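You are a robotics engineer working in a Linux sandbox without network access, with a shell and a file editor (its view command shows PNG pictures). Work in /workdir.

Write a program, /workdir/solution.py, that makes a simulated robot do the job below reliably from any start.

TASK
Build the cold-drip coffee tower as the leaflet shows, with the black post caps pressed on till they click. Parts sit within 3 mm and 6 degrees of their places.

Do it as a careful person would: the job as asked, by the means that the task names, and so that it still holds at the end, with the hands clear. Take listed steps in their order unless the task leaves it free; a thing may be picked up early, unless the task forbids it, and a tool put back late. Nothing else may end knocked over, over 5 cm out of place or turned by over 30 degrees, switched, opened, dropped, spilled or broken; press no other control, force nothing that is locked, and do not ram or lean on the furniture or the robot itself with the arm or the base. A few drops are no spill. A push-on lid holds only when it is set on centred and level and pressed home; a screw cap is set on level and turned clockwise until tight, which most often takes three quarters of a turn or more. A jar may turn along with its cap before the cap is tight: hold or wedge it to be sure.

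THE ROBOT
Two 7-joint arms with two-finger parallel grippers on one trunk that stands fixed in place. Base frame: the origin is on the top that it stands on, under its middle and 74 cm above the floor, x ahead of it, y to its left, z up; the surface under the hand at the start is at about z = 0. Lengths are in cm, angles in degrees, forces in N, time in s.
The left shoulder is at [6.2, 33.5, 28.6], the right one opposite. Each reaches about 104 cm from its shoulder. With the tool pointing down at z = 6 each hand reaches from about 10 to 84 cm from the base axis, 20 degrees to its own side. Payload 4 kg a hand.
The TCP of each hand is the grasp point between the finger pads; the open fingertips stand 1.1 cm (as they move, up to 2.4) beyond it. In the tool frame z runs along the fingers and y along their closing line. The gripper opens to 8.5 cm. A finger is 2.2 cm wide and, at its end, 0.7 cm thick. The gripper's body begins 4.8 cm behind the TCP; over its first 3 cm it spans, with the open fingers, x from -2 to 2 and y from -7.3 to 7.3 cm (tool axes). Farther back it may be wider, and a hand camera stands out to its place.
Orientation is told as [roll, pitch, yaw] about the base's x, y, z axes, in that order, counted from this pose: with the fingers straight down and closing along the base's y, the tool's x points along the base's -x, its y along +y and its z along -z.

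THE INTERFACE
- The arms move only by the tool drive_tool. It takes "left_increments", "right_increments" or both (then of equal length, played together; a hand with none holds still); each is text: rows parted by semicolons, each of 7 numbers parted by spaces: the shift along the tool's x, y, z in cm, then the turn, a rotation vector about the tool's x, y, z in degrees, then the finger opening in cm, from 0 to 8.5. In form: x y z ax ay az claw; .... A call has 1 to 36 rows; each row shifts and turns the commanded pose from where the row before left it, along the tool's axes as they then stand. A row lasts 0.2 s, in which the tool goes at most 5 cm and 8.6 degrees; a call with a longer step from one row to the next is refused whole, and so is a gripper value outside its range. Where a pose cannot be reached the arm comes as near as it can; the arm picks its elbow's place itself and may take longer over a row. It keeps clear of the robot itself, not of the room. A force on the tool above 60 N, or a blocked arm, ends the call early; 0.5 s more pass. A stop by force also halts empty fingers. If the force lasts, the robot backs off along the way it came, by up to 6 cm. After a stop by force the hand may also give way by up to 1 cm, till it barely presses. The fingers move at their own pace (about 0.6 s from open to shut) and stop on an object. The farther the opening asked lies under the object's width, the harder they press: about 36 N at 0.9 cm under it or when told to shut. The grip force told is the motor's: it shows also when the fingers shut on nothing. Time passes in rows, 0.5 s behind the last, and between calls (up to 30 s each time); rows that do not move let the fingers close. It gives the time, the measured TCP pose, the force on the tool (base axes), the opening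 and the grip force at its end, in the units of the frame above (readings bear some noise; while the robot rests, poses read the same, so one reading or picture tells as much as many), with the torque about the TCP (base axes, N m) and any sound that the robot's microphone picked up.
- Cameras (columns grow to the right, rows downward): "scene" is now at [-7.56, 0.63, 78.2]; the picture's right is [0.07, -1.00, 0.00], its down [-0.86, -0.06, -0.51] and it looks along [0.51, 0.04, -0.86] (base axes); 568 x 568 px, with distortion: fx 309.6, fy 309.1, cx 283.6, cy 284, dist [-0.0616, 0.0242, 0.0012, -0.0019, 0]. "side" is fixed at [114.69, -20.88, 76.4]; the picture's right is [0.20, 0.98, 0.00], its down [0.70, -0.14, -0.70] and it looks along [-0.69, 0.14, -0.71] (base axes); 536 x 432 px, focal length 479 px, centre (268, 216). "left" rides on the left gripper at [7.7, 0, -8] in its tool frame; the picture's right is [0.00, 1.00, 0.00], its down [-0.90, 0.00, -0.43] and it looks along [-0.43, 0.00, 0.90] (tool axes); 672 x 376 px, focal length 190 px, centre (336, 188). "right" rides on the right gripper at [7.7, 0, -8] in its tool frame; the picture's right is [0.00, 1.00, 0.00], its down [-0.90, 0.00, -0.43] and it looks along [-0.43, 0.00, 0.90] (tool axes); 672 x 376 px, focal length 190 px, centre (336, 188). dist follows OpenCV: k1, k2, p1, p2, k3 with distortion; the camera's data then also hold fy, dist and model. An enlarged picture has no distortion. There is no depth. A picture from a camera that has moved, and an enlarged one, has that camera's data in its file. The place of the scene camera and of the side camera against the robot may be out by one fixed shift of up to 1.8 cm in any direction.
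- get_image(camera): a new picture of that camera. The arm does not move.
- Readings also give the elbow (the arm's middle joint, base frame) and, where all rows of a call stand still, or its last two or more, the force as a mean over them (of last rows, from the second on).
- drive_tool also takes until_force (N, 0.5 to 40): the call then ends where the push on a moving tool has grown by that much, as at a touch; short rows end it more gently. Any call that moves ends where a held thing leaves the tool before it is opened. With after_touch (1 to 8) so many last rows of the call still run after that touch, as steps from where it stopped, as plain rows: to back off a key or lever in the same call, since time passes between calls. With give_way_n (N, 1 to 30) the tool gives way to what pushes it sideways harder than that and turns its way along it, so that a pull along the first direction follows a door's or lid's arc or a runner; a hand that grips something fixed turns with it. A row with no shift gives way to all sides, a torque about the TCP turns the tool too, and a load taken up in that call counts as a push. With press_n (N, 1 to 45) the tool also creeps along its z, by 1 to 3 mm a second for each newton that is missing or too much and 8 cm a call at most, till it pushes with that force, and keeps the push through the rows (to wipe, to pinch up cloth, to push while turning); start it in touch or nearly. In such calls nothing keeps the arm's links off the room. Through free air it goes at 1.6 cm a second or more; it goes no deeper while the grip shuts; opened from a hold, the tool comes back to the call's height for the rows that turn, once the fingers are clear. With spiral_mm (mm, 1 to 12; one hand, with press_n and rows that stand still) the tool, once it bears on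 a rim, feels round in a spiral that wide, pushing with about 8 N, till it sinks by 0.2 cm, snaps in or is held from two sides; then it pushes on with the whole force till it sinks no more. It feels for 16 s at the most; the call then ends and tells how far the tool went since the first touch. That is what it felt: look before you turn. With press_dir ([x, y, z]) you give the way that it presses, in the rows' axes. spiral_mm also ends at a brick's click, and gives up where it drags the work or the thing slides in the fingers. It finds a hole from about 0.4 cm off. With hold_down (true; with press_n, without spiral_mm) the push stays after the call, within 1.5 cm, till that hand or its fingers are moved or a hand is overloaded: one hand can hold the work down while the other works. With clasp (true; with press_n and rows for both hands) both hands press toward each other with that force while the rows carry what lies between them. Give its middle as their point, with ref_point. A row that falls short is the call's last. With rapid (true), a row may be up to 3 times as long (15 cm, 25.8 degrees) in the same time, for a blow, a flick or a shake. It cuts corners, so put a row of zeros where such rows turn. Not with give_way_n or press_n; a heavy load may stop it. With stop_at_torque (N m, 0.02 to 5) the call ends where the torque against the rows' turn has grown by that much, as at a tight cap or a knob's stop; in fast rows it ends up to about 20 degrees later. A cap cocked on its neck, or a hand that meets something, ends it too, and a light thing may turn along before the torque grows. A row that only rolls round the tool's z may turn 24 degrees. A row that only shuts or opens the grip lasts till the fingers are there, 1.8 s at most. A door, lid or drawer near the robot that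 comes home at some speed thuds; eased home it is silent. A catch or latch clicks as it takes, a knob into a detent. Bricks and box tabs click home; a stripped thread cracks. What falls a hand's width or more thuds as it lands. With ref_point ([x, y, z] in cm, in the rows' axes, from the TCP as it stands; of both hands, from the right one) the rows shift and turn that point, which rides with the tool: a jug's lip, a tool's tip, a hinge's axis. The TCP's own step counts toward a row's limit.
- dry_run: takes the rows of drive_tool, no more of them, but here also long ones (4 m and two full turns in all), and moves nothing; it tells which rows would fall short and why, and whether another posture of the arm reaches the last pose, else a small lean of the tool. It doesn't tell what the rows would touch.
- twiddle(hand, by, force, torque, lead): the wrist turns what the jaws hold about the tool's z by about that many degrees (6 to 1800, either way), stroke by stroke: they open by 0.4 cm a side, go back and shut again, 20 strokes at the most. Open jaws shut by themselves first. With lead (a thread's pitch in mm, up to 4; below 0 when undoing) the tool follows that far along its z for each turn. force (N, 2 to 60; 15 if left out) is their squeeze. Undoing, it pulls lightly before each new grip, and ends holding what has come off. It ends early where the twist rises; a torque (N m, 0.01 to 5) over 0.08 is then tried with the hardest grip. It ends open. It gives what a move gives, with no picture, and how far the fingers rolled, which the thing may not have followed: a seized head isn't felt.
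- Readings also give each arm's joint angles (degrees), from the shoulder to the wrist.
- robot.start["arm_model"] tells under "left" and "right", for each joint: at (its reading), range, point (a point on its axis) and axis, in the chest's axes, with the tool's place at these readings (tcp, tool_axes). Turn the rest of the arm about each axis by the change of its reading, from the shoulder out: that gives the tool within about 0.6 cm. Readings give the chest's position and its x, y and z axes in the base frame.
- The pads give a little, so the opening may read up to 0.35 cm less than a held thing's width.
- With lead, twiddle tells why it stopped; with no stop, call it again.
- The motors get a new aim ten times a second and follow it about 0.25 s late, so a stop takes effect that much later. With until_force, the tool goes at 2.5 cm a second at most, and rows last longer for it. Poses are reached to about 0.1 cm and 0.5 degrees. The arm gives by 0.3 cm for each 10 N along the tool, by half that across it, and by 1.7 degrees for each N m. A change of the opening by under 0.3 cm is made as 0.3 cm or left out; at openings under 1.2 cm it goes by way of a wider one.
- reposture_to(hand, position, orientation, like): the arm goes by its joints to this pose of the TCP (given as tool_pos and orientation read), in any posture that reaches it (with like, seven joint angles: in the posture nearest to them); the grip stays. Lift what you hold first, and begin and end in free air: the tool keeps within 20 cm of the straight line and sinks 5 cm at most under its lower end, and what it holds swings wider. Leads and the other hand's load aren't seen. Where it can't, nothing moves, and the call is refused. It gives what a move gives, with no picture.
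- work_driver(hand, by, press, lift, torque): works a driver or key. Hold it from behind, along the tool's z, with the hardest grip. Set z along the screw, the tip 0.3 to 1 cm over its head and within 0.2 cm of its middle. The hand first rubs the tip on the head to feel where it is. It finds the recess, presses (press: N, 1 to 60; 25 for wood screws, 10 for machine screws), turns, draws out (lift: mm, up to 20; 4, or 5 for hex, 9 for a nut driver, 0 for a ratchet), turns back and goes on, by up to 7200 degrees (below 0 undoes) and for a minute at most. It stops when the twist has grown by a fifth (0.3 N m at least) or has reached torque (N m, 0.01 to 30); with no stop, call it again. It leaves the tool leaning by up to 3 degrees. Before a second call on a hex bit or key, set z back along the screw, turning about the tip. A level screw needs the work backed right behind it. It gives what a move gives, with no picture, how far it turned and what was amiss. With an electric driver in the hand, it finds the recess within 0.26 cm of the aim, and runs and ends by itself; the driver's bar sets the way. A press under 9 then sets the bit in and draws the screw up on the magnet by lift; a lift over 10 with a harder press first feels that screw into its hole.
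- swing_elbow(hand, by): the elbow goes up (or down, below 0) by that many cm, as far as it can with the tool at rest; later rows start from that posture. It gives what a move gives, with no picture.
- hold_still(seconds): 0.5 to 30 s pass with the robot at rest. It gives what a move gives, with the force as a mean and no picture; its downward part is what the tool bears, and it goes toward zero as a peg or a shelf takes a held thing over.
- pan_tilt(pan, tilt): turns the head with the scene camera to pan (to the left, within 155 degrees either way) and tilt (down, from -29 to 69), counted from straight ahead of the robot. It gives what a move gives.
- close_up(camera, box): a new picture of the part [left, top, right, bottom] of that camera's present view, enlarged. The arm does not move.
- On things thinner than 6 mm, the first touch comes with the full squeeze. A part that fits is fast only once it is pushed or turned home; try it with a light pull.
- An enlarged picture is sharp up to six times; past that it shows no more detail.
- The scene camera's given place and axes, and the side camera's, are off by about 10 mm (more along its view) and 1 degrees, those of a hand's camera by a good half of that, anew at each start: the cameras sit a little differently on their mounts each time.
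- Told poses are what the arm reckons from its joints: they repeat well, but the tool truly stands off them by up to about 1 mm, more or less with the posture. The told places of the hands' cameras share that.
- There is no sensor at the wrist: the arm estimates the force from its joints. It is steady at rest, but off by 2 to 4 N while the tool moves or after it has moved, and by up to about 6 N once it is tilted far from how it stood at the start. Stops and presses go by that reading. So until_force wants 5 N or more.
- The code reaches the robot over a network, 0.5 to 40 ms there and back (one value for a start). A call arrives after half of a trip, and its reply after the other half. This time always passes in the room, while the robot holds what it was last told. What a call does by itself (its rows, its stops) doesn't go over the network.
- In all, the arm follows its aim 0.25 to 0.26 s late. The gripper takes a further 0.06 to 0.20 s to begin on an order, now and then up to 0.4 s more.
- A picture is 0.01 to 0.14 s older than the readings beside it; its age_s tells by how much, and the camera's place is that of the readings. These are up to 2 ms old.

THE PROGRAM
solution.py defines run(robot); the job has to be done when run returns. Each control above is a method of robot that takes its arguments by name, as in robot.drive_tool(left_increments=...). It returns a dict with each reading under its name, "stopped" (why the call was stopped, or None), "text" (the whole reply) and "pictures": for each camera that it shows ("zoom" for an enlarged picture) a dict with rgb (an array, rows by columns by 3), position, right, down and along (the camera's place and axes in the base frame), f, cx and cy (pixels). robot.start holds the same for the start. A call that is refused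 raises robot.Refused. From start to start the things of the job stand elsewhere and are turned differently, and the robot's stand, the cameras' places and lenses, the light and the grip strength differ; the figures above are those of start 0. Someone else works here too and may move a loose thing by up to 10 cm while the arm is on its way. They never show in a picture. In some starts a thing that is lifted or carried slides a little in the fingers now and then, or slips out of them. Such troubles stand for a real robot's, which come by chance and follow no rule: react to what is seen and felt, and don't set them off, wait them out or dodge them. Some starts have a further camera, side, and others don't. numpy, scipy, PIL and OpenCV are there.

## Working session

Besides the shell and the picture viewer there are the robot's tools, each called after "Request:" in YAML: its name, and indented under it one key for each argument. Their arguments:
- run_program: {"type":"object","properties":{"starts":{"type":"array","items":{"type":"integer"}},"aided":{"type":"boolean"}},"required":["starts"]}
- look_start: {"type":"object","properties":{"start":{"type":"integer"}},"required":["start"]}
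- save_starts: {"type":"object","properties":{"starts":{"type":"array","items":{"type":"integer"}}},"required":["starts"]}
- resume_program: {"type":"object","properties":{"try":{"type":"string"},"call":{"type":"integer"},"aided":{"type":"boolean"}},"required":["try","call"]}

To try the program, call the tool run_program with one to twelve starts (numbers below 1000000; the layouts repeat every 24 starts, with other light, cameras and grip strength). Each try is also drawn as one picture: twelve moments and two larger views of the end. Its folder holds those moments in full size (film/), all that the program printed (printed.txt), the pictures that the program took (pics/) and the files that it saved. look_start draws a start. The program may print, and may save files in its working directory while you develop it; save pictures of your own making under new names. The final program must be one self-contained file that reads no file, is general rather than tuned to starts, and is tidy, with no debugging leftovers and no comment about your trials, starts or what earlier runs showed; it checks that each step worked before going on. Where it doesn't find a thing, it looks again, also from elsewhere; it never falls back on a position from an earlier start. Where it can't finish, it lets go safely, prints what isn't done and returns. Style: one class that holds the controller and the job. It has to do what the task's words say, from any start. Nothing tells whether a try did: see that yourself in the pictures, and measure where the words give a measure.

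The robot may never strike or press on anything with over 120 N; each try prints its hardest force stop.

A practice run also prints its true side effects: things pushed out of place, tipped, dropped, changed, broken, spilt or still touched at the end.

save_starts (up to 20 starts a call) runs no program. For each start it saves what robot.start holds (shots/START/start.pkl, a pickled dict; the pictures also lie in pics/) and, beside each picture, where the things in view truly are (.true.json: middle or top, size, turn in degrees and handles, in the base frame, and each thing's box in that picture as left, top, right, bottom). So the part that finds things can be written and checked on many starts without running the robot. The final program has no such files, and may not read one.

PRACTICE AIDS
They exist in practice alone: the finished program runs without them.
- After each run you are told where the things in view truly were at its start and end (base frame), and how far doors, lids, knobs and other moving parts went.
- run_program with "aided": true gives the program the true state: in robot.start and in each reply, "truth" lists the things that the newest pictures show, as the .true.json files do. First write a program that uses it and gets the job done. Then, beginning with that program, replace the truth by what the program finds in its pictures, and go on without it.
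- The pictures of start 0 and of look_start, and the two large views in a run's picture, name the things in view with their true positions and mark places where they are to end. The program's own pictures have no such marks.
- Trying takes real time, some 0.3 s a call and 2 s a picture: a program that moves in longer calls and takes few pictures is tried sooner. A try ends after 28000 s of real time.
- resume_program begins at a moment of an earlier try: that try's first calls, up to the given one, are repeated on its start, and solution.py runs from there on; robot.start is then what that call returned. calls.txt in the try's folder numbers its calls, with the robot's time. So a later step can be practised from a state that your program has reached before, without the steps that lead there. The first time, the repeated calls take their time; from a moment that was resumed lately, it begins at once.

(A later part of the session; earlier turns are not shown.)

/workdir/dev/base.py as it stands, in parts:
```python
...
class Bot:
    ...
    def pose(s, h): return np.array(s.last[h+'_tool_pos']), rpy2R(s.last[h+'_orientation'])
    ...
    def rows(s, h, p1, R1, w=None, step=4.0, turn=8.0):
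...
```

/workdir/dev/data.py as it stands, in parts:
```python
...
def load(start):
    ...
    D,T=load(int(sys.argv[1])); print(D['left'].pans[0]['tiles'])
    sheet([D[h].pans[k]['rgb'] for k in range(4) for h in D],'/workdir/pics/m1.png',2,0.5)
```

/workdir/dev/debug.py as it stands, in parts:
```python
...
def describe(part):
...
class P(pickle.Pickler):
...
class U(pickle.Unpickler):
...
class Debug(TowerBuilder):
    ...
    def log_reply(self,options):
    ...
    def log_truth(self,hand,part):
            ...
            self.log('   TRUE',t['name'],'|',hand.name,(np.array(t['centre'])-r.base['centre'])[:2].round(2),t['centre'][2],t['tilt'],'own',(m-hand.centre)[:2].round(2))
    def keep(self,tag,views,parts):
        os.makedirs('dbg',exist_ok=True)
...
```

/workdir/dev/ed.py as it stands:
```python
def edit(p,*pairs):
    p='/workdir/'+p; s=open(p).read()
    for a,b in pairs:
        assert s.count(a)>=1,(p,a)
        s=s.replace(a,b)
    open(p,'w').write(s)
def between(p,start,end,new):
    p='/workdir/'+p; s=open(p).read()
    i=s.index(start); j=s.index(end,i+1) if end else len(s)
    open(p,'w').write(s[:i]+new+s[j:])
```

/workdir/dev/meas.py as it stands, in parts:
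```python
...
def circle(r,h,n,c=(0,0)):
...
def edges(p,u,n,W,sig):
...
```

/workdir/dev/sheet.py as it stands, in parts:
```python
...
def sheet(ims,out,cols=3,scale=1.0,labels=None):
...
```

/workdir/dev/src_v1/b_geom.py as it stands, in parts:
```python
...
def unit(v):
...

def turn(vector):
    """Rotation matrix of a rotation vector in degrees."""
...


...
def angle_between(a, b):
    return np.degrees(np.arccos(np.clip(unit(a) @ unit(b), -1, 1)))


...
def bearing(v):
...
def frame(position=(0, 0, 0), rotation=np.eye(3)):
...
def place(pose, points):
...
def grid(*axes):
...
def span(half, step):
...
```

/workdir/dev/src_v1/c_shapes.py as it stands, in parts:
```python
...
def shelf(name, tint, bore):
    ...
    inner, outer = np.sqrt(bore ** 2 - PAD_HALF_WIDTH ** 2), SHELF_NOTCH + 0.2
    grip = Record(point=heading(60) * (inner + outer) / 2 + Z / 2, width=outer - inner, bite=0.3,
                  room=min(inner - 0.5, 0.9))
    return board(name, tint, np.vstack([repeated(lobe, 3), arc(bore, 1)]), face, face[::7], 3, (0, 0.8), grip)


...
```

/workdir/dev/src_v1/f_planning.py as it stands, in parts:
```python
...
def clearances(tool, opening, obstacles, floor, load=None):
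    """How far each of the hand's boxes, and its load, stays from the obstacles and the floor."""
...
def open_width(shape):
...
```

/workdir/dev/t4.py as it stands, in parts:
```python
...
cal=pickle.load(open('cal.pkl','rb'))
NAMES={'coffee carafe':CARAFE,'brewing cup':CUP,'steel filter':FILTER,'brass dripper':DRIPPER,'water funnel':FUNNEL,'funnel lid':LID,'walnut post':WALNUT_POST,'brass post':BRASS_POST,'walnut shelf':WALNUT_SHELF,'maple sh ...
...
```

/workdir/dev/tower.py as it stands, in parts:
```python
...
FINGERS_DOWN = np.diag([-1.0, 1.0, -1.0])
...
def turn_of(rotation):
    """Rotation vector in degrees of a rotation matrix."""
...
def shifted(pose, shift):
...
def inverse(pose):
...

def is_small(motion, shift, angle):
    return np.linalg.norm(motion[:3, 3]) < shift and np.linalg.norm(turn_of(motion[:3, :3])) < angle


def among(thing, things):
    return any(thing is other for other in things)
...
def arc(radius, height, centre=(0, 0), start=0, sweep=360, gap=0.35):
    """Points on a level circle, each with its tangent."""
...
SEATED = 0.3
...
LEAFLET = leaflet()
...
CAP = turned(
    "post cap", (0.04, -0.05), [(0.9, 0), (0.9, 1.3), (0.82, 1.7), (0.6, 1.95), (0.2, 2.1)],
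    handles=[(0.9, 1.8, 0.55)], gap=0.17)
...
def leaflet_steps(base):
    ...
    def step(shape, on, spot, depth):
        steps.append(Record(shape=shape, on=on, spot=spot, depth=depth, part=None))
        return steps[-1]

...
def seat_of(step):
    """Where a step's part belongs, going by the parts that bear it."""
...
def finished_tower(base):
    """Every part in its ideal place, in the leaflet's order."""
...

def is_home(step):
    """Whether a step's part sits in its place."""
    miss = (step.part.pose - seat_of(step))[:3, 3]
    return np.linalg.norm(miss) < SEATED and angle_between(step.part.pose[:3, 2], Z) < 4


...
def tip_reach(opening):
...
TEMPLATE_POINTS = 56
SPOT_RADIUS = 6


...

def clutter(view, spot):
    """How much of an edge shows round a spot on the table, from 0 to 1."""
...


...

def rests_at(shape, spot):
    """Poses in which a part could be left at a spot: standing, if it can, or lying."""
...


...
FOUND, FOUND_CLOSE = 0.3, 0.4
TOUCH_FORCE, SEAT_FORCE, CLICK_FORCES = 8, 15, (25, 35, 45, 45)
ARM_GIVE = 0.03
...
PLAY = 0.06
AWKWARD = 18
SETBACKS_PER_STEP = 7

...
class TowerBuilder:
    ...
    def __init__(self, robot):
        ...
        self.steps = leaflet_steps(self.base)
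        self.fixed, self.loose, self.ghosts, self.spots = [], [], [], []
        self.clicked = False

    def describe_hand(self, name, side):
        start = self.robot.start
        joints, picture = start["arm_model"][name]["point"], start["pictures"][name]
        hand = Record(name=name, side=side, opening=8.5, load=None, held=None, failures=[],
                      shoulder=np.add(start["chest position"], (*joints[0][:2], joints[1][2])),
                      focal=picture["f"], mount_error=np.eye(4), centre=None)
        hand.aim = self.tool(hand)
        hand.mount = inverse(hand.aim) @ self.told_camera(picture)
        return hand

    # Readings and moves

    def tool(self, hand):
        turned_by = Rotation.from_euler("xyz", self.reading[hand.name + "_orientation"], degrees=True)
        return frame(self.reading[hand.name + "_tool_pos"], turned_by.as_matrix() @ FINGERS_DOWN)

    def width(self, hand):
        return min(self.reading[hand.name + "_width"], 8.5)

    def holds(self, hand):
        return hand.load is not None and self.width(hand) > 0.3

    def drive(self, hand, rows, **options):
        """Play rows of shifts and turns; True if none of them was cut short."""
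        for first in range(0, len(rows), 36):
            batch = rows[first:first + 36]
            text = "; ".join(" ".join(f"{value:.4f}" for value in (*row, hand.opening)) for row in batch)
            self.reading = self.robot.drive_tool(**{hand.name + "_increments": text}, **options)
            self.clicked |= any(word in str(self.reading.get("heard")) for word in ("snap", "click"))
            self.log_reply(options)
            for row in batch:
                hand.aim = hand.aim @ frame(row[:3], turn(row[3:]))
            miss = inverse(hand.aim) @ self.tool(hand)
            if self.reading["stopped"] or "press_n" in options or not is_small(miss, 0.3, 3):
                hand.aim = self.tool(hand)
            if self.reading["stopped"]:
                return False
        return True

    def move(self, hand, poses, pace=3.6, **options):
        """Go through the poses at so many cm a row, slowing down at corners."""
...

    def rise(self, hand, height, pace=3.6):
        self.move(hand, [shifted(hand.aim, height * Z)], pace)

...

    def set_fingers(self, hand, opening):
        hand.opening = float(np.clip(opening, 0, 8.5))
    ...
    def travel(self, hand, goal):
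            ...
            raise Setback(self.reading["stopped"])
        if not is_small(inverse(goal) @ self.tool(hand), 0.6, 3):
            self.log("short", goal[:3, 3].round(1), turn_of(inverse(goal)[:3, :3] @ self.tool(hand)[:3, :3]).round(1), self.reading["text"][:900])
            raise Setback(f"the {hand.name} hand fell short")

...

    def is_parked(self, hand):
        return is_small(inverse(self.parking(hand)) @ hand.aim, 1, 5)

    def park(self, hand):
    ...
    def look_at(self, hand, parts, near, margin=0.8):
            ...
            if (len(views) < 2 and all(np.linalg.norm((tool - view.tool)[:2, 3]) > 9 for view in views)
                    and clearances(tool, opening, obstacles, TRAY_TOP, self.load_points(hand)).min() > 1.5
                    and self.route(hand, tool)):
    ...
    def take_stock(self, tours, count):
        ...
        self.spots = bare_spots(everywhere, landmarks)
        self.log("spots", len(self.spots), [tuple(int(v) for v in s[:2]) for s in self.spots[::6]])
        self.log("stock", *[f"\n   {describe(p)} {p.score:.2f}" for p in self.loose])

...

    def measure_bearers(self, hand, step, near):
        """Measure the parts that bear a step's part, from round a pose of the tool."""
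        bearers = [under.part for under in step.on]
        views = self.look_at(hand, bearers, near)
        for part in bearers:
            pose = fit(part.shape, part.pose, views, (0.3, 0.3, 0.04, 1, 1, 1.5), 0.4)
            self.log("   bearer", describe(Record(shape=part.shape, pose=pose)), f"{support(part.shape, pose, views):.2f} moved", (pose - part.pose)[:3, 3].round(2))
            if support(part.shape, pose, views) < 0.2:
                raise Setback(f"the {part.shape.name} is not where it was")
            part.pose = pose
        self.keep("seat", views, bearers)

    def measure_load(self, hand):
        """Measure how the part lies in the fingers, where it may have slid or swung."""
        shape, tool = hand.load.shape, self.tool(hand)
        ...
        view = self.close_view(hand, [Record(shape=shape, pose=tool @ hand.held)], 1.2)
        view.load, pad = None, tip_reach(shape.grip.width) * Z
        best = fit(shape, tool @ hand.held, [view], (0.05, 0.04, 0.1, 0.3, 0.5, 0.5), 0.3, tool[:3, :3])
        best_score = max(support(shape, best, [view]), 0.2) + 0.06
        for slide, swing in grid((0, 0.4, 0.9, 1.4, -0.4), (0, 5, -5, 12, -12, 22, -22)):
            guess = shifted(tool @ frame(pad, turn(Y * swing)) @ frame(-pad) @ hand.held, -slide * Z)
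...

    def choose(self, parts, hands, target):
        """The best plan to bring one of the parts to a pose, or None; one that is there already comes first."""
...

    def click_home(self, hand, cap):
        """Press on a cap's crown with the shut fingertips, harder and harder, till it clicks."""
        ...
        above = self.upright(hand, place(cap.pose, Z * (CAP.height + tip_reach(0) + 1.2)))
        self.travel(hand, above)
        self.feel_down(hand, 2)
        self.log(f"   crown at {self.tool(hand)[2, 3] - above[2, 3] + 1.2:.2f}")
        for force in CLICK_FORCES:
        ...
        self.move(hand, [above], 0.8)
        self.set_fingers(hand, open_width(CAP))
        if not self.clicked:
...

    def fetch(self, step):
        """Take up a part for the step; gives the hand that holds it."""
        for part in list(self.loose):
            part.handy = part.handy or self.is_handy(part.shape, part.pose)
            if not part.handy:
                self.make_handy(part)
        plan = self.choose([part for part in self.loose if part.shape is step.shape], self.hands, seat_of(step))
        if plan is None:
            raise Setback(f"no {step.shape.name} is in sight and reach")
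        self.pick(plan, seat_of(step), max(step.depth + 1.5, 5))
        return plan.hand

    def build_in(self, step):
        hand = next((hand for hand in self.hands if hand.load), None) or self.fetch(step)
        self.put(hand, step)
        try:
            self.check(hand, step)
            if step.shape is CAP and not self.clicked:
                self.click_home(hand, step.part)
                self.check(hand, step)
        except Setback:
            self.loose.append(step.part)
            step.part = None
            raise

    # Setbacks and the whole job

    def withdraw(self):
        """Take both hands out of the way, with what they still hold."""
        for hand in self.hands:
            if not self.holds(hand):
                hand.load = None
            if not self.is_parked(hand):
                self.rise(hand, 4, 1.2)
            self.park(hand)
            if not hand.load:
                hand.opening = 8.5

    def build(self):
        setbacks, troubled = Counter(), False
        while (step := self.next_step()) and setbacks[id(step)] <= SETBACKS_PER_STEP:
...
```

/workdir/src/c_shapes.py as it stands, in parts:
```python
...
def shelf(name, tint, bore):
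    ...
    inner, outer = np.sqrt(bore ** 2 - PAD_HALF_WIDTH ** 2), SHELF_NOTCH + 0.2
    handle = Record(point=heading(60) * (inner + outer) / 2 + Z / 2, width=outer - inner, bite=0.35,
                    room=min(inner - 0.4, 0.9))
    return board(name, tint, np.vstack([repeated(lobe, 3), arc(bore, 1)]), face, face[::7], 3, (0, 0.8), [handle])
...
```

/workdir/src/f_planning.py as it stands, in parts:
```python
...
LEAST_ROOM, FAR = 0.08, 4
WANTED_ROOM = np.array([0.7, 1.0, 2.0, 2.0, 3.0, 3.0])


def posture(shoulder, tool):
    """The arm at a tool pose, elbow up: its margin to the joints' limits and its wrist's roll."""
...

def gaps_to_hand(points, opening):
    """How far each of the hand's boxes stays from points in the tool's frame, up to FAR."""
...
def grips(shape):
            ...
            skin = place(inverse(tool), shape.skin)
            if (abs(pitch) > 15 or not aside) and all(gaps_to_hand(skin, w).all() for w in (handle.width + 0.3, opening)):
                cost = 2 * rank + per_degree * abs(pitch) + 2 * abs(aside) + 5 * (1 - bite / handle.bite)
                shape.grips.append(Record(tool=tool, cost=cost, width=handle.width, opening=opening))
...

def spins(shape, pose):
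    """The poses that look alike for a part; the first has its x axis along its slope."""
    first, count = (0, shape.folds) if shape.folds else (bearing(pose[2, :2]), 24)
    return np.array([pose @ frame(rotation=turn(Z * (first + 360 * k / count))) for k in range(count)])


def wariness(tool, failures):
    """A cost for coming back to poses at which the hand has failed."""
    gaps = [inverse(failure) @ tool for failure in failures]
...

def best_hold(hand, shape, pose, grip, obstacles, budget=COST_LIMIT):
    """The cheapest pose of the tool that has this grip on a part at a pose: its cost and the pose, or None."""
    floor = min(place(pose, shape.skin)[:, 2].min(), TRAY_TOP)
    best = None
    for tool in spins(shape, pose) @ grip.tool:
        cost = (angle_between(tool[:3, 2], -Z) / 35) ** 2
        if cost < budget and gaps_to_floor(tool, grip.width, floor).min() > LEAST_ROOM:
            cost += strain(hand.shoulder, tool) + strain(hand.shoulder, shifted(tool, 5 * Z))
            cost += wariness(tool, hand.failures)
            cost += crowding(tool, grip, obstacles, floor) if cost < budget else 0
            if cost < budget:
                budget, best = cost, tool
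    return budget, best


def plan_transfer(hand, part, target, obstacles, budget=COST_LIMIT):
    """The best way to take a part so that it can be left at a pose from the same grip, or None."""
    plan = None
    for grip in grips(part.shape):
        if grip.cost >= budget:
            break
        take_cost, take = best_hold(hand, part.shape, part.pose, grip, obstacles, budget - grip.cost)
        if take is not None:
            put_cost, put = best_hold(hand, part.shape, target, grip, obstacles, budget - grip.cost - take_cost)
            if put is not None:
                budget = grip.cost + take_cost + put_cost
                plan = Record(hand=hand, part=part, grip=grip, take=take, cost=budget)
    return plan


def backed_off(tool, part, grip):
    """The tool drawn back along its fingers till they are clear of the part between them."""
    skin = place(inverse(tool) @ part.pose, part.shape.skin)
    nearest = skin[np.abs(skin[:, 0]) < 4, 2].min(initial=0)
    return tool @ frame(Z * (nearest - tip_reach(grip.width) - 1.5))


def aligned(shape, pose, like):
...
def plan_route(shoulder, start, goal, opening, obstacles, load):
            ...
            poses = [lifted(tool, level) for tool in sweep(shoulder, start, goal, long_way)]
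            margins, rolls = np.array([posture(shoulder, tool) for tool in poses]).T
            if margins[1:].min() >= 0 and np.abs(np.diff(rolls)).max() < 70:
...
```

```bash
cd /workdir/dev; python3 - <<'EOF'
from ed import *
F='src/f_planning.py'
edit('src/c_shapes.py',("bite=0.35,","bite=0.3,"),("inner - 0.4, 0.9","inner - 0.5, 0.9"))
edit('src/b_geom.py',("np.clip(unit(a) @ unit(b), -1, 1)","np.clip(dot(unit(a), unit(b)), -1, 1)"),
("def turn(vector):","def dot(a, b):\n    return np.sum(a * b, -1)\n\n\ndef turn(vector):"))
between(F,'def posture(','def gaps_to_hand(','''def posture(shoulder, tools):
    """The arm at poses of the tool, elbow up: its margin to the joints' limits and its wrist's roll."""
    x, y, fingers, position = np.moveaxis(tools[..., :3, :], -1, 0)
    wrist = position - HAND_LENGTH * fingers - shoulder
    stretch, side = np.linalg.norm(wrist, axis=-1), unit(np.cross(Z, wrist))
    along = ((UPPER_ARM ** 2 + stretch ** 2 - FOREARM ** 2) / (2 * stretch))[..., None]
    elbow = along * unit(wrist) + np.sqrt((UPPER_ARM ** 2 - along ** 2).clip(0)) * np.cross(unit(wrist), side)
    bend, hinge = angle_between(wrist - elbow, fingers), unit(np.cross(wrist - elbow, fingers))
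    roll = np.degrees(np.arctan2(-dot(hinge, x), -dot(hinge, y)))
    return np.min([115 - bend, bend - 12, 125 - angle_between(hinge, side), 168 - abs(roll),
                   4 * (72.5 - stretch), 4 * (stretch - 26), 2 * (wrist[..., 0] + 12)], 0), roll


def strain(shoulder, tools):
    """A cost that grows toward the arm's limits."""
    margin, roll = posture(shoulder, tools)
    return np.where(margin < 0, np.inf, ((20 - margin).clip(0) / 12) ** 2 + 0.3 * (roll / 120) ** 2)


''')
between(F,'def best_hold(','def backed_off(','''def best_hold(hand, shape, pose, grip, obstacles, budget=COST_LIMIT):
    """The cheapest pose of the tool that has this grip on a part at a pose: its cost and the pose, or None."""
    floor = min(place(pose, shape.skin)[:, 2].min(), TRAY_TOP)
    tools, best = spins(shape, pose) @ grip.tool, None
    costs = (angle_between(tools[:, :3, 2], -Z) / 35) ** 2
    costs += strain(hand.shoulder, tools) + strain(hand.shoulder, frame(5 * Z) @ tools)
    for k in np.argsort(costs):
        if costs[k] < budget:
            cost = costs[k] + crowding(tools[k], grip, obstacles, floor) + wariness(tools[k], hand.failures)
            if cost < budget:
                budget, best = cost, tools[k]
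    return budget, best


def takes(hand, part, obstacles):
    """The ways in which a hand can take a part where it is, in the order of their grips."""
    for grip in grips(part.shape):
        cost, tool = best_hold(hand, part.shape, part.pose, grip, obstacles)
        if tool is not None:
            yield Record(hand=hand, part=part, grip=grip, take=tool, cost=grip.cost + cost)


def plan_transfer(ways, target, obstacles, budget=COST_LIMIT):
    """The best of the ways to take a part that also lets it be left at a pose, or None."""
    plan = None
    for way in ways:
        if way.grip.cost >= budget:
            break
        if way.cost < budget:
            cost, put = best_hold(way.hand, way.part.shape, target, way.grip, obstacles, budget - way.cost)
            if put is not None:
                budget = way.cost + cost
                plan = Record(**{**vars(way), "cost": budget}, target=target)
    return plan


''')
between(F,'def spins(','def wariness(','''def spins(shape, pose):
    """The poses that look alike for a part; the first has its x axis along its slope."""
    if shape.folds:
        return pose @ SPINS[::len(SPINS) // shape.folds]
    return pose @ frame(rotation=turn(Z * bearing(pose[2, :2]))) @ SPINS


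''')
edit(F,("WANTED_ROOM =","SPINS = np.array([frame(rotation=turn(Z * spin)) for spin in range(0, 360, 15)])\nWANTED_ROOM ="),
("np.array([posture(shoulder, tool) for tool in poses]).T","posture(shoulder, np.array(poses))"),
("""            if (abs(pitch) > 15 or not aside) and all(gaps_to_hand(skin, w).all() for w in (handle.width + 0.3, opening)):
""","""            fits = shape.folds or all(gaps_to_hand(skin, width).all() for width in (handle.width + 0.3, opening))
            if fits and (abs(pitch) > 15 or not aside):
"""))
EOF
cat > spots.py <<'EOF'
from debug import *
from data import load,V
from t4 import cal
from sheet import sheet
import sys
ims=[]
for s in map(int,sys.argv[1:]):
    D,T=load(s); views=[V(p,cal[s,h]) for h in ('left','right') for p in D[h].pans]
    G=grid(np.arange(15,76,3.0),span(57,3),[0])
    c=np.array([min(clutter(v,g) for v in views) for g in G])
    # top view
    W=np.zeros((400,600,3),'u1')
    yy,xx=np.meshgrid(np.arange(600),np.arange(400)); P=np.stack([85-xx*.2,60-yy*.2,0*xx],-1).astype(float)
    best=np.full((400,600),1e9)
    for v in views:
        px=project(v,P); ok=inside(v,px)&(((P-v.eye)@v.axes[2])>2); d=np.linalg.norm(P-v.eye,axis=2); m=ok&(d<best)
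        W[m]=sample(v.image,px)[m].clip(0,255); best[m]=d[m]
    for g,x in zip(G,c):
        if x<0.06: cv2.circle(W,(int((60-g[1])*5),int((85-g[0])*5)),3,(0,255,0) if x<0.01 else (255,255,0) if x<0.03 else (255,0,0),-1)
    ims.append(W)
sheet(ims,'/workdir/pics/m1.png',2)
EOF
python3 spots.py 0 2 5 9
```

```text
(no output)
```

View /workdir/pics/m1.png

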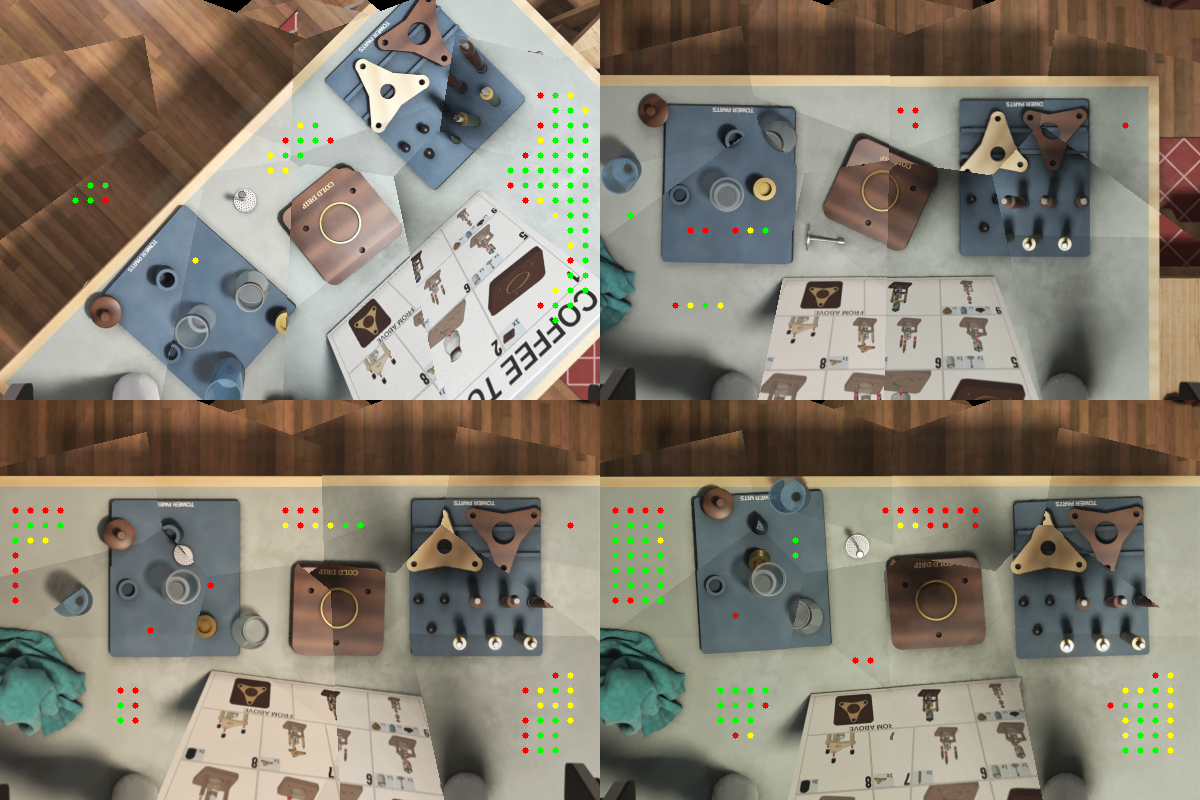

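```bash
cd /workdir/dev; python3 - <<'EOF'
from ed import *
E='src/e_search.py'
between(E,'def clutter(','def rests_at(','''def bare_radius(view, spot):
    """How far round a spot on the table a picture shows no edges."""
    points = spot + SPOT_RINGS
    pixels = project(view, points)
    strength = np.hstack([sample(maps, pixels[None])[0] for maps in direction_maps(view)]).max(1)
    flaws = (strength > 128 + 30) | ~inside(view, pixels) | hidden(view, points)
    return np.hypot(*SPOT_RINGS[np.cumsum(flaws) <= 2][-1, :2])


def bare_spots(views, landmarks):
    """Spots on the table, between things that stand on it, each with the radius that is bare round it."""
    spots = grid(np.arange(16, 70, 2.0), span(55, 2), [0])
    spots = spots[Delaunay(np.array(landmarks)[:, :2]).find_simplex(spots[:, :2]) >= 0]
    return spots, np.array([max(bare_radius(view, spot) for view in views) for spot in spots])


''')
edit(E,("SPOT_RADIUS = 6\n","SPOT_RINGS = np.vstack([arc(radius, TRAY_TOP / 2, gap=0.5)[:, :3] for radius in np.arange(0.5, 8.1, 0.5)])\n"))
J='src/g_job.py'
between(J,'    def describe_hand(','    def move(','''    def describe_hand(self, name, side):
        start = self.robot.start
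        joints, picture = start["arm_model"][name]["point"], start["pictures"][name]
        hand = Record(name=name, side=side, opening=8.5, load=None, grip=None, held=None, failures=[],
                      shoulder=np.add(start["chest position"], (*joints[0][:2], joints[1][2])),
                      focal=picture["f"], mount_error=np.eye(4), centre=None)
        hand.mount = inverse(self.tool(hand)) @ self.told_camera(picture)
        return hand

    # Readings and moves

    def tool(self, hand):
        turned_by = Rotation.from_euler("xyz", self.reading[hand.name + "_orientation"], degrees=True)
        return frame(self.reading[hand.name + "_tool_pos"], turned_by.as_matrix() @ FINGERS_DOWN)

    def width(self, hand):
        return min(self.reading[hand.name + "_width"], 8.5)

    def holds(self, hand):
        return hand.load is not None and self.width(hand) > 0.25

    def is_at(self, hand, pose, shift, angle):
        miss = inverse(pose) @ self.tool(hand)
        return np.linalg.norm(miss[:3, 3]) < shift and np.linalg.norm(turn_of(miss[:3, :3])) < angle

    def drive(self, hand, rows, **options):
        """Play rows of shifts and turns; True if none of them was cut short."""
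        for first in range(0, len(rows), 36):
            text = "; ".join(" ".join(f"{value:.4f}" for value in (*row, hand.opening)) for row in rows[first:][:36])
            self.reading = self.robot.drive_tool(**{hand.name + "_increments": text}, **options)
            self.clicked |= any(word in str(self.reading.get("heard")) for word in ("snap", "click"))
            self.log_reply(options)
            if self.reading["stopped"]:
                return False
        return True

''')
between(J,'    def rise(','    def set_fingers(','''    def settle(self, hand, goal):
        """Take out what a move has left between the tool and its goal."""
        for _ in range(3):
            if not self.is_at(hand, goal, 0.06, 0.4):
                self.log("      settle", (self.tool(hand) - goal)[:3, 3].round(2), turn_of((inverse(goal) @ self.tool(hand))[:3, :3]).round(1))
                self.move(hand, [goal], 0.6)
        if not self.is_at(hand, goal, 0.3, 2):
            raise Setback(f"the {hand.name} hand falls short")

    def rise(self, hand, height, pace=3.6):
        self.move(hand, [shifted(self.tool(hand), height * Z)], pace)

    def feel_down(self, hand, way):
        self.move(hand, [shifted(self.tool(hand), -way * Z)], 0.2, until_force=TOUCH_FORCE)

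    def press_down(self, hand, force, **options):
        """Push down with this force, and ease off again."""
        self.drive(hand, np.zeros((8, 6)), press_n=force, press_dir=(-self.tool(hand)[2, :3]).tolist(), **options)
        self.log("   pressing", self.tool(hand)[:3, 3].round(2), self.reading[hand.name + "_contact_force"])
        self.rise(hand, ARM_GIVE * max(self.reading[hand.name + "_contact_force"][2], 0), 0.3)

''')
edit(J,("""        if not is_small(inverse(goal) @ self.tool(hand), 0.6, 3):""","""        if not self.is_at(hand, goal, 1.2, 4):"""),
("hand fell short","hand falls short"),
("        hand.aim = self.tool(hand)\n",""),
("""    def is_parked(self, hand):
        return is_small(inverse(self.parking(hand)) @ hand.aim, 1, 5)
""","""    def is_parked(self, hand):
        return self.is_at(hand, self.parking(hand), 1.2, 5)
"""),
("hand.aim","self.tool(hand)"),
("and clearances(tool, opening, obstacles, TRAY_TOP, self.load_points(hand)).min() > 1.5","and clearance(tool, opening, obstacles, TRAY_TOP, self.load_points(hand)) > 1.5"),
("tip_reach(shape.grip.width) * Z","tip_reach(hand.grip.width) * Z"),
("(0, 0.4, 0.9, 1.4, -0.4)","(0, 0.4, 0.9, 1.4, 1.9, 2.4, -0.4)"),
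("""        self.log("spots", len(self.spots), [tuple(int(v) for v in s[:2]) for s in self.spots[::6]])\n""","""        self.log("spots", [int((self.spots[1] > r).sum()) for r in (3, 4, 5, 6, 7)])\n"""),
("self.fixed, self.loose, self.ghosts, self.spots = [], [], [], []\n","self.fixed, self.loose, self.ghosts = [], [], []\n        self.spots, self.shifts = None, Counter()\n"),
)
edit('src/b_geom.py',('''def is_small(motion, shift, angle):
    return np.linalg.norm(motion[:3, 3]) < shift and np.linalg.norm(turn_of(motion[:3, :3])) < angle


''',''))
between(J,'    def measure_bearers(','    def measure_load(','''    def measure_bearers(self, hand, step, near):
        """Measure the parts that bear a step's part, from round a pose of the tool."""
        bearers = [under.part for under in step.on]
        views = self.look_at(hand, bearers, near)
        self.keep("seat", views, bearers)
        for under, part in zip(step.on, bearers):
            pose = fit(part.shape, part.pose, views, (0.3, 0.3, 0.04, 1, 1, 1.5), 0.4)
            self.log("   bearer", describe(Record(shape=part.shape, pose=pose)), f"{support(part.shape, pose, views):.2f} moved", (pose - part.pose)[:3, 3].round(2))
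            if support(part.shape, pose, views) < 0.2:
                self.doubt(under)
                raise Setback(f"the {part.shape.name} is not where it was")
            part.pose = pose

''')
between(J,'    def choose(','    def click_home(','''    def doubt(self, step):
        """Count a step's part as loose again, unless it is fixed or bears others."""
        if among(step, self.steps) and not any(other.part and among(step, other.on) for other in self.steps):
            self.loose.append(step.part)
            step.part = None

    def choose(self, parts, hands, target, budget=COST_LIMIT):
        """The best plan to bring one of the parts to a pose, or None; one that is there already comes first."""
        def effort(plan):
            way = np.linalg.norm((plan.part.pose - target)[:2, 3])
            return plan.cost + min(way, 12) + np.linalg.norm(plan.part.pose[:3, 3] - plan.hand.shoulder) / 40

        plans = []
        for part in parts:
            obstacles = self.obstacles(but=part)
            plans += [plan_transfer(takes(hand, part, obstacles), target, obstacles, budget) for hand in hands]
        return min(filter(None, plans), key=effort, default=None)

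    def is_handy(self, shape, pose):
        """Whether a part at this pose can be built in with ease when its turn comes."""
        turn_index = max(k for k, step in enumerate(self.steps) if step.shape is shape)
        tower, part = finished_tower(self.base), Record(shape=shape, pose=pose)
        later = [other for other in self.loose if among(other.shape, [top.shape for top in tower[turn_index + 1:]])]
        obstacles = self.obstacles(parts=tower[:turn_index] + later)
        return any(plan_transfer(takes(hand, part, obstacles), tower[turn_index].pose, obstacles, AWKWARD)
                   for hand in self.hands)

    def free_rests(self, part):
        """Poses on bare spots of the table in which the part could be left, the roomiest spots first."""
        spots, radii = self.spots
        others = cKDTree(self.obstacles(but=part, parts=finished_tower(self.base) + self.loose))
        room = np.minimum(others.query(spots + 2 * Z)[0], others.query(spots + 12 * Z)[0] - 3)
        merit = np.minimum(radii, 6) + np.minimum(room, 14) - np.abs(spots[:, 0] - 45) / 8
        for _ in range(6):
            k = np.argmax(merit)
            for pose in rests_at(part.shape, spots[k]):
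                if np.hypot(*(place(pose, part.shape.skin) - spots[k])[:, :2].T).max() + 0.8 < min(radii[k], room[k]):
                    yield pose
            merit[np.linalg.norm(spots - spots[k], axis=1) < 9] = -np.inf

    def plan_shift(self, part):
        """A plan to leave an awkward part where it is handy, or at least less overturned; or None."""
        obstacles, second_best = self.obstacles(but=part), None
        ways = [list(takes(hand, part, obstacles)) for hand in self.hands]
        for pose in self.free_rests(part):
            plans = [plan_transfer(ways_of_hand, pose, obstacles) for ways_of_hand in ways]
            plan = min(filter(None, plans), key=lambda plan: plan.cost, default=None)
            if plan and self.is_handy(part.shape, pose):
                return plan
            if plan and pose[2, 2] > part.pose[2, 2] + 0.3:
                second_best = second_best or plan
        return second_best

    def make_handy(self, part):
        """Shift a part that lies badly, or that the tower would shut in, if that can be done now."""
        part.handy = part.handy or self.is_handy(part.shape, part.pose)
        plan = None if part.handy else self.plan_shift(part)
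        if plan:
            self.log("shift to", describe(Record(shape=part.shape, pose=plan.target)))
            self.shifts[part.shape.name] += 1
            self.pick(plan, 5)
            part.pose = plan.target
            self.set_down(plan.hand)
            self.relocate(part, self.look_at(plan.hand, [part], self.tool(plan.hand), 3), 3)
        return plan is not None

    def pick(self, plan, lift):
        """Measure the plan's part from close by, grip it and lift it."""
        hand, part = plan.hand, plan.part
        self.log(f"{part.shape.name}, {hand.name} hand, t {self.reading['t']}", self.reading[hand.name + "_joint angles"])
        for other in self.hands:
            if other is not hand or self.twist_of_arm(hand) > 110:
                self.park(other)
        hand.opening = plan.grip.opening
        try:
            views = self.look_at(hand, [part], plan.take @ frame(-8 * Z), 1.5)
            seen = self.relocate(part, views, 1.5)
            self.keep("near", views, [part])
            if not seen:
                raise Setback(f"the {part.shape.name} has gone from its place")
            closer = self.choose([part], [hand], plan.target)
            if closer is None:
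                raise Setback(f"the fingers find no room at the {part.shape.name}")
            plan = closer
            self.log("  ", describe(part), f"{part.score:.2f} cost {plan.cost:.1f} grip {plan.grip.cost:.1f} pitch {angle_between(plan.grip.tool[:3, 2], -Z):.0f} lean {angle_between(plan.take[:3, 2], -Z):.0f}")
            self.grasp(plan)
        except Setback:
            hand.failures.append(plan.take)
            self.ghosts.append(Record(shape=part.shape, pose=part.pose))
            raise
        self.loose = [other for other in self.loose if other is not part]
        hand.load, hand.held = part, inverse(self.tool(hand)) @ part.pose
        self.rise(hand, 2.5, 0.8)
        self.rise(hand, lift - 2.5)
        self.measure_load(hand)

    def grasp(self, plan):
        hand, part = plan.hand, plan.part
        hand.grip, hand.opening = plan.grip, plan.grip.opening
        clear = backed_off(plan.take, part, plan.grip)
        self.travel(hand, clear)
        self.settle(hand, clear)
        self.confirm(hand, part)
        try:
            if not self.move(hand, [plan.take], 0.5, until_force=TOUCH_FORCE):
                self.log("   met at", (inverse(plan.take) @ self.tool(hand))[:3, 3].round(2), self.reading[hand.name + "_contact_force"])
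                raise Setback(f"the fingers met something at the {part.shape.name}")
            self.confirm(hand, part)
            self.set_fingers(hand, 0)
            self.log("   grip", self.width(hand), self.reading[hand.name + "_grasp_force"], self.reading[hand.name + "_contact_force"], (inverse(plan.take) @ self.tool(hand))[:3, 3].round(2))
            if abs(self.width(hand) - plan.grip.width) > min(0.6, plan.grip.width / 2):
                raise Setback(f"the fingers did not close on the {part.shape.name}")
        except Setback:
            self.let_go(hand, part)
            raise

    def let_go(self, hand, part):
        self.set_fingers(hand, hand.grip.opening)
        hand.load = None
        self.move(hand, [backed_off(self.tool(hand), part, hand.grip)], 1.2)

    def hold_at(self, hand, pose):
        """The best pose of the tool that has the hand's load at this pose, or None."""
        grip = Record(**{**vars(hand.grip), "tool": inverse(hand.held)})
        return best_hold(hand, hand.load.shape, pose, grip, self.obstacles())[1]

    def set_down(self, hand):
        """Leave the hand's load at its place on the table."""
        part = hand.load
        tool = self.hold_at(hand, part.pose)
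        self.travel(hand, shifted(part.pose @ inverse(hand.held) if tool is None else tool, 3 * Z))
        self.feel_down(hand, 3.5 + TRAY_TOP)
        part.pose, part.handy = self.tool(hand) @ hand.held, False
        self.log("   set down", describe(part), self.reading[hand.name + "_contact_force"])
        self.loose.append(part)
        self.let_go(hand, part)

    def height_over(self, hand, step):
        return (self.tool(hand) @ hand.held - seat_of(step))[2, 3]

    def line_up(self, hand, step, like):
        """Bring the part to just above the mouth of its seat, the tool turned most like a given pose.

        The seat's play is used to lead the tower back toward the middle of its base.
        """
        def above(height):
            drift = (np.mean([under.part.pose[:3, 3] for under in step.on], 0) - hand.centre) * (1, 1, 0)
            seat = shifted(aligned(step.shape, seat_of(step), like @ hand.held), -np.clip(drift / 2, -PLAY, PLAY))
            return shifted(seat, (step.depth + height) * Z) @ inverse(hand.held)

        self.measure_bearers(hand, step, above(3))
        self.measure_load(hand)
        self.travel(hand, above(2.5))
        self.measure_load(hand)
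        self.move(hand, [above(0.4)], 0.8)
        self.settle(hand, above(0.4))

    def lower(self, hand, step, force):
        """Lower the part into its seat, and press it in where it sticks; True if it went home."""
        self.clicked = False
        self.feel_down(hand, self.height_over(hand, step))
        self.log("   touch at", (self.tool(hand) @ hand.held - seat_of(step))[:3, 3].round(2), self.reading[hand.name + "_contact_force"], f"lean {angle_between(self.tool(hand)[:3, 2], -Z):.0f}")
        if step.shape is CAP and self.holds(hand):
            self.press_down(hand, SEAT_FORCES[0])
        for spiral in ({}, {"spiral_mm": 4}):
            if self.height_over(hand, step) > SEATED * 2 / 3:
                self.measure_load(hand)
            if self.height_over(hand, step) > (SEATED if spiral or step.shape is CAP else SEATED * 2 / 3):
                self.press_down(hand, force, **spiral)
                self.log("   pressed to", spiral, (self.tool(hand) @ hand.held - seat_of(step))[:3, 3].round(2), self.reading[hand.name + "_contact_force"])
        if not self.holds(hand):
            raise Setback(f"the {step.shape.name} slipped from the fingers")
        return self.height_over(hand, step) <= SEATED

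    def put(self, hand, step):
        part, like = hand.load, self.hold_at(hand, seat_of(step))
        if like is None:
            raise Setback(f"the {part.shape.name} cannot be seated from this grip")
        try:
            for force in SEAT_FORCES:
                self.line_up(hand, step, like)
                if self.lower(hand, step, force):
                    part.pose, step.part = self.tool(hand) @ hand.held, part
                    return self.let_go(hand, part)
                self.rise(hand, step.depth + 3 - self.height_over(hand, step), 0.8)
            raise Setback(f"the {part.shape.name} does not go into its seat")
        except Setback:
            if self.holds(hand):
                hand.failures.append(like)
            raise

    def check(self, hand, step):
        """Look that the part sits in its place."""
        part = step.part
        views = self.look_at(hand, [part], self.tool(hand) @ frame(-3 * Z))
        seen = self.relocate(part, views, 0.8)
        self.log("   check", f"{part.score:.2f}", (part.pose - seat_of(step))[:3, 3].round(2), f"tilt {angle_between(part.pose[:3, 2], Z):.1f}")
        self.log_truth(hand, part)
        self.keep("check", views, [part])
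        if seen and not is_home(part, step):
            self.measure_bearers(hand, step, self.tool(hand))
        if not seen or not is_home(part, step):
            raise Setback(f"the {part.shape.name} does not sit in its place")

''')
between(J,'    def fetch(','    # Setbacks and','''    def fetch(self, step):
        """Take up a part for the step; gives the hand that holds it."""
        for part in sorted(self.loose, key=lambda part: part.shape is step.shape):
            while self.shifts[part.shape.name] < SHIFTS_PER_PART and self.make_handy(part):
                pass
        plan = self.choose([part for part in self.loose if part.shape is step.shape], self.hands, seat_of(step))
        if plan is None:
            raise Setback(f"no {step.shape.name} is in sight and reach")
        self.pick(plan, max(step.depth + 1.5, 5))
        return plan.hand

    def adopt(self, step, part):
        """Count a part that was found in its seat as built in; gives a hand that has come to look at it."""
        hand = min(self.hands, key=lambda hand: np.linalg.norm(part.pose[:3, 3] - hand.shoulder))
        for other in self.hands:
            self.park(other)
        self.travel(hand, self.upright(hand, place(part.pose, Z * (part.shape.height + 5))))
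        self.loose = [other for other in self.loose if other is not part]
        step.part, self.clicked = part, step.clicked
        return hand

    def build_in(self, step):
        seated = [part for part in self.loose if part.shape is step.shape and is_home(part, step)]
        if seated:
            hand = self.adopt(step, seated[0])
        else:
            hand = next((hand for hand in self.hands if hand.load), None) or self.fetch(step)
            self.put(hand, step)
        try:
            step.clicked = self.clicked
            self.check(hand, step)
            if step.shape is CAP and not step.clicked:
                self.click_home(hand, step.part)
                step.clicked = True
                self.check(hand, step)
        except Setback:
            self.doubt(step)
            raise

''')
edit(J,("TOUCH_FORCE, SEAT_FORCE, CLICK_FORCES = 8, 15, (25, 35, 45, 45)","TOUCH_FORCE, SEAT_FORCES, CLICK_FORCES = 8, (15, 25), (25, 35, 45, 45)"),
("SETBACKS_PER_STEP = 7","SETBACKS_PER_STEP, SHIFTS_PER_PART = 7, 4"),
("self.set_fingers(hand, open_width(CAP))","self.set_fingers(hand, 4)"),
("        self.travel(hand, above)\n        self.feel_down","        self.travel(hand, above)\n        self.settle(hand, above)\n        self.feel_down"))
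edit('src/c_shapes.py',("depth=depth, part=None)","depth=depth, part=None, clicked=False)"),
('''def is_home(step):
    """Whether a step's part sits in its place."""
    miss = (step.part.pose - seat_of(step))[:3, 3]
    return np.linalg.norm(miss) < SEATED and angle_between(step.part.pose[:3, 2], Z) < 4''','''def is_home(part, step):
    """Whether a part sits in the step's place."""
    miss = (part.pose - aligned(part.shape, seat_of(step), part.pose))[:3]
    return np.linalg.norm(miss[:, 3]) < SEATED and np.linalg.norm(miss[:, :3], 2) < np.radians(4)'''))
edit('dev/debug.py',("    def keep(self","""    def take_stock(self,*a):
        import fcntl
        with open(f'/tmp/stock{os.getpid()%2}.lock','w') as f:
            fcntl.flock(f,fcntl.LOCK_EX); super().take_stock(*a)
    def keep(self"""))
EOF
python3 -c "import debug"; grep -n "aim\|open_width\|shape.grip\b\|clearances\|is_small" tower.py
cat > tp.py <<'EOF'
# planning test: a part dropped at random at its stage
from debug import *
from data import load,V
from t4 import NAMES,cal
import sys
class Fake: pass
class Q(Debug):
    def log(self,*w): pass
def setup(s):
    f=f'/tmp/stock{s}.pkl'
    st=pickle.load(open(f'/workdir/shots/{s}/start.pkl','rb')); r=Fake(); r.start=st; b=Q(r)
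    if not os.path.exists(f):
        D,T=load(s); tb=[x for x in T if 'base' in x['name']][0]
        b.base.pose=frame((*tb['centre'][:2],0),turn(Z*(tb['yaw']+90)))
        tours=[[V(p,cal[s,h]) for p in D[h].pans] for h in ('left','right')]
        sheet=max((p for v in tours for p in find(LEAFLET,upright_stances(LEAFLET,[0]),v,(0,-45),(60,45),4)),key=lambda p:p.score)
        b.fixed=[b.base,sheet]; b.take_stock(tours,14)
        P(open(f,'wb')).dump({k:v for k,v in vars(b).items() if k not in('robot','cands')})
    vars(b).update(U(open(f,'rb')).load()); return b
if __name__=='__main__':
  for s in map(int,sys.argv[1:]):
    b=setup(s); t=time.time(); out=[]
    for step,ideal in zip(b.steps,finished_tower(b.base)):
        for p in list(b.loose):
            p.handy=p.handy or b.is_handy(p.shape,p.pose)
            if not p.handy:
                pl=b.plan_shift(p)
                out.append(f'\n  [{step.shape.name}] shift {describe(p)} -> '+(describe(Record(shape=p.shape,pose=pl.target))+f' cost {pl.cost:.0f} w {pl.grip.width}' if pl else 'none')+'\n')
                if pl: p.pose=pl.target
        pl=b.choose([p for p in b.loose if p.shape is step.shape],b.hands,seat_of(step))
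        out.append(f'{pl.hand.name[0]}{pl.cost:.0f}' if pl else 'NONE')
        p=pl.part if pl else next(p for p in b.loose if p.shape is step.shape)
        b.loose=[q for q in b.loose if q is not p]; p.pose=ideal.pose; step.part=p
    print(s,f'{time.time()-t:.0f}s',[int((b.spots[1]>r).sum()) for r in (3,4,5,6,7)],*out,flush=True)
EOF
python3 tp.py 0 2 4 6 > /tmp/a.txt 2>&1 & python3 tp.py 1 3 5 9 > /tmp/b.txt 2>&1; wait; cat /tmp/a.txt /tmp/b.txt
```

```text
0 7s [54, 20, 9, 4, 1] l0 r0 r0 r0 r2 r0 l1 r0 r0 r0 r0 r2 r2 r2 r1 r0 r2
Traceback (most recent call last):
  File "/workdir/dev/tp.py", line 27, in <module>
    pl=b.plan_shift(p)
  File "/workdir/dev/tower.py", line 1305, in plan_shift
    for pose in self.free_rests(part):
                ~~~~~~~~~~~~~~~^^^^^^
  File "/workdir/dev/tower.py", line 1296, in free_rests
    for pose in rests_at(part.shape, spots[k]):
                ~~~~~~~~^^^^^^^^^^^^^^^^^^^^^^
  File "/workdir/dev/tower.py", line 675, in rests_at
    rotations = [np.eye(3)] * shape.steady + [turn(Z * yaw) @ turn(X * tilt) for tilt in tilts for yaw in range(0, 360, 45)]
                ~~~~~~~~~~~~^~~~~~~~~~~~~~
TypeError: can't multiply sequence by non-int of type 'numpy.bool'
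1 8s [73, 31, 2, 0, 0] l0 r0 r0 r0 r0 l0 l1 r0 r0 r0 r0 r2 r2 r2 l1 l0 l2
3 7s [83, 42, 20, 9, 2] l0 r0 r0 r0 r0 l0 l1 r0 r0 r0 r0 r2 r2 r2 l1 l0 l0
5 7s [67, 28, 6, 0, 0] l0 r0 r0 r0 r0 l0 l1 r0 r0 r0 r0 r2 r2 r2 l1 l0 l1
9 9s [118, 67, 38, 10, 6] l0 r0 r0 r0 r0 l0 l1 r0 r0 r0 r0 r2 r2 r2 r4 l0 l2
```

```bash
cd /workdir/dev; python3 - <<'EOF'
from ed import *
edit('src/e_search.py',("""    rotations = [np.eye(3)] * shape.steady + [turn(Z * yaw) @ turn(X * tilt) for tilt in tilts for yaw in range(0, 360, 45)]
""","""    rotations = [np.eye(3)] if shape.steady else []
    rotations += [turn(Z * yaw) @ turn(X * tilt) for tilt in tilts for yaw in range(0, 360, 45)]
"""))
EOF
python3 -c "import debug"; python3 tp.py 2 4 6 > /tmp/a.txt 2>&1 & python3 tp.py 7 8 10 11 > /tmp/b.txt 2>&1; wait; cat /tmp/a.txt /tmp/b.txt
```

```text
2 6s [63, 23, 5, 0, 0] 
  [carafe] shift steel filter [36.84 14.73  1.42] tilt 104.6 -> steel filter [28.   42.    4.82] tilt 0.0 cost 19 w 0.5
 l0 r0 r0 r0 r0 l0 l3 r0 r0 r0 r0 r2 r2 l2 l1 l0 l0
4 7s [94, 45, 19, 4, 0] l0 r0 r0 r0 r0 l0 l1 r0 r0 r0 r0 r2 r2 r2 l1 l0 l2
6 7s [99, 52, 29, 7, 3] l0 r0 r0 r0 r0 l0 l1 r0 r0 r0 r0 r2 r2 r2 l1 l8 l1
7 4s [59, 30, 17, 2, 0] l0 r0 r0 r0 r0 l0 l1 r0 r0 r0 r0 l1 l2 l2 l1 l0 l0
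8 3s [95, 42, 16, 0, 0] l0 r0 r0 r0 r0 l0 l1 r0 r0 r0 r0 r2 r2 l2 l1 l0 l2
10 5s [91, 45, 20, 10, 4] l0 r0 r0 r0 r0 l0 l1 r0 r0 r0 r0 r2 r2 r2 l1 l0 l0
11 6s [94, 40, 18, 5, 4] l0 r0 r0 r0 r0 l0 l1 r0 r0 r0 r0 r2 r2 r2 l1 l0 l1
```

```bash
cd /workdir/dev; cat > tp2.py <<'EOF'
from tp import *
rng=np.random.default_rng(int(sys.argv[1])); R={}
for s in map(int,sys.argv[2:]):
    b=setup(s)
    for step,ideal in zip(b.steps,finished_tower(b.base)):
        p=next(p for p in b.loose if p.shape is step.shape); sh=p.shape; p0=p.pose
        tree=cKDTree(b.obstacles(but=p))
        for tilt in [0]*int(sh.steady)+([] if sh.folds else stable_tilts(sh)):
          for rep in range(2):
            for _ in range(200):
                u=rng.random(); xy=p0[:3,3]*(1-u)+b.base.pose[:3,3]*u+rng.normal(0,4,3)
                rel=np.abs(place(inverse(b.base.pose),xy)[:2]).max()
                st=resting(sh,turn(Z*rng.uniform(0,360))@turn(X*tilt),2.25 if rel<9 else 0)
                pose=shifted(st,(xy-place(st,sh.middle))*(1,1,0))
                if tree.query(place(pose,sh.skin+0))[0].min()>(0.3 if rel>9 else 0) and cKDTree(np.vstack([b.body]+[place(q.pose,q.shape.skin) for q in b.built()+b.loose if q is not p])).query(place(pose,sh.skin))[0].min()>0.4: break
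            else: continue
            p.pose=pose; n=0; t=time.time(); d=describe(p); ntake=sum(1 for h in b.hands for _ in takes(h,p,b.obstacles(but=p)))
            while n<3 and not b.is_handy(sh,p.pose):
                pl=b.plan_shift(p)
                if not pl: break
                p.pose=pl.target; n+=1
            pl=b.choose([p],b.hands,seat_of(step))
            R.setdefault((sh.name,tilt),[]).append((f'{n}:{pl.cost:.0f}' if pl else f'FAIL{n}'+('t' if not ntake else '')+('b' if rel<9 else '')))
        b.loose=[q for q in b.loose if q is not p]; p.pose=ideal.pose; step.part=p
for k,v in R.items(): print(k,' '.join(v))
EOF
time (python3 tp2.py 1 2 3 > /tmp/a.txt 2>&1 & python3 tp2.py 2 0 7 > /tmp/b.txt 2>&1; wait); paste -d' ' /tmp/a.txt <(cut -d')' -f2 /tmp/b.txt)
```

```text
Still running in the background as job /tmp/bash_jobs.1000/67c14c738237 (pid 4312).
```

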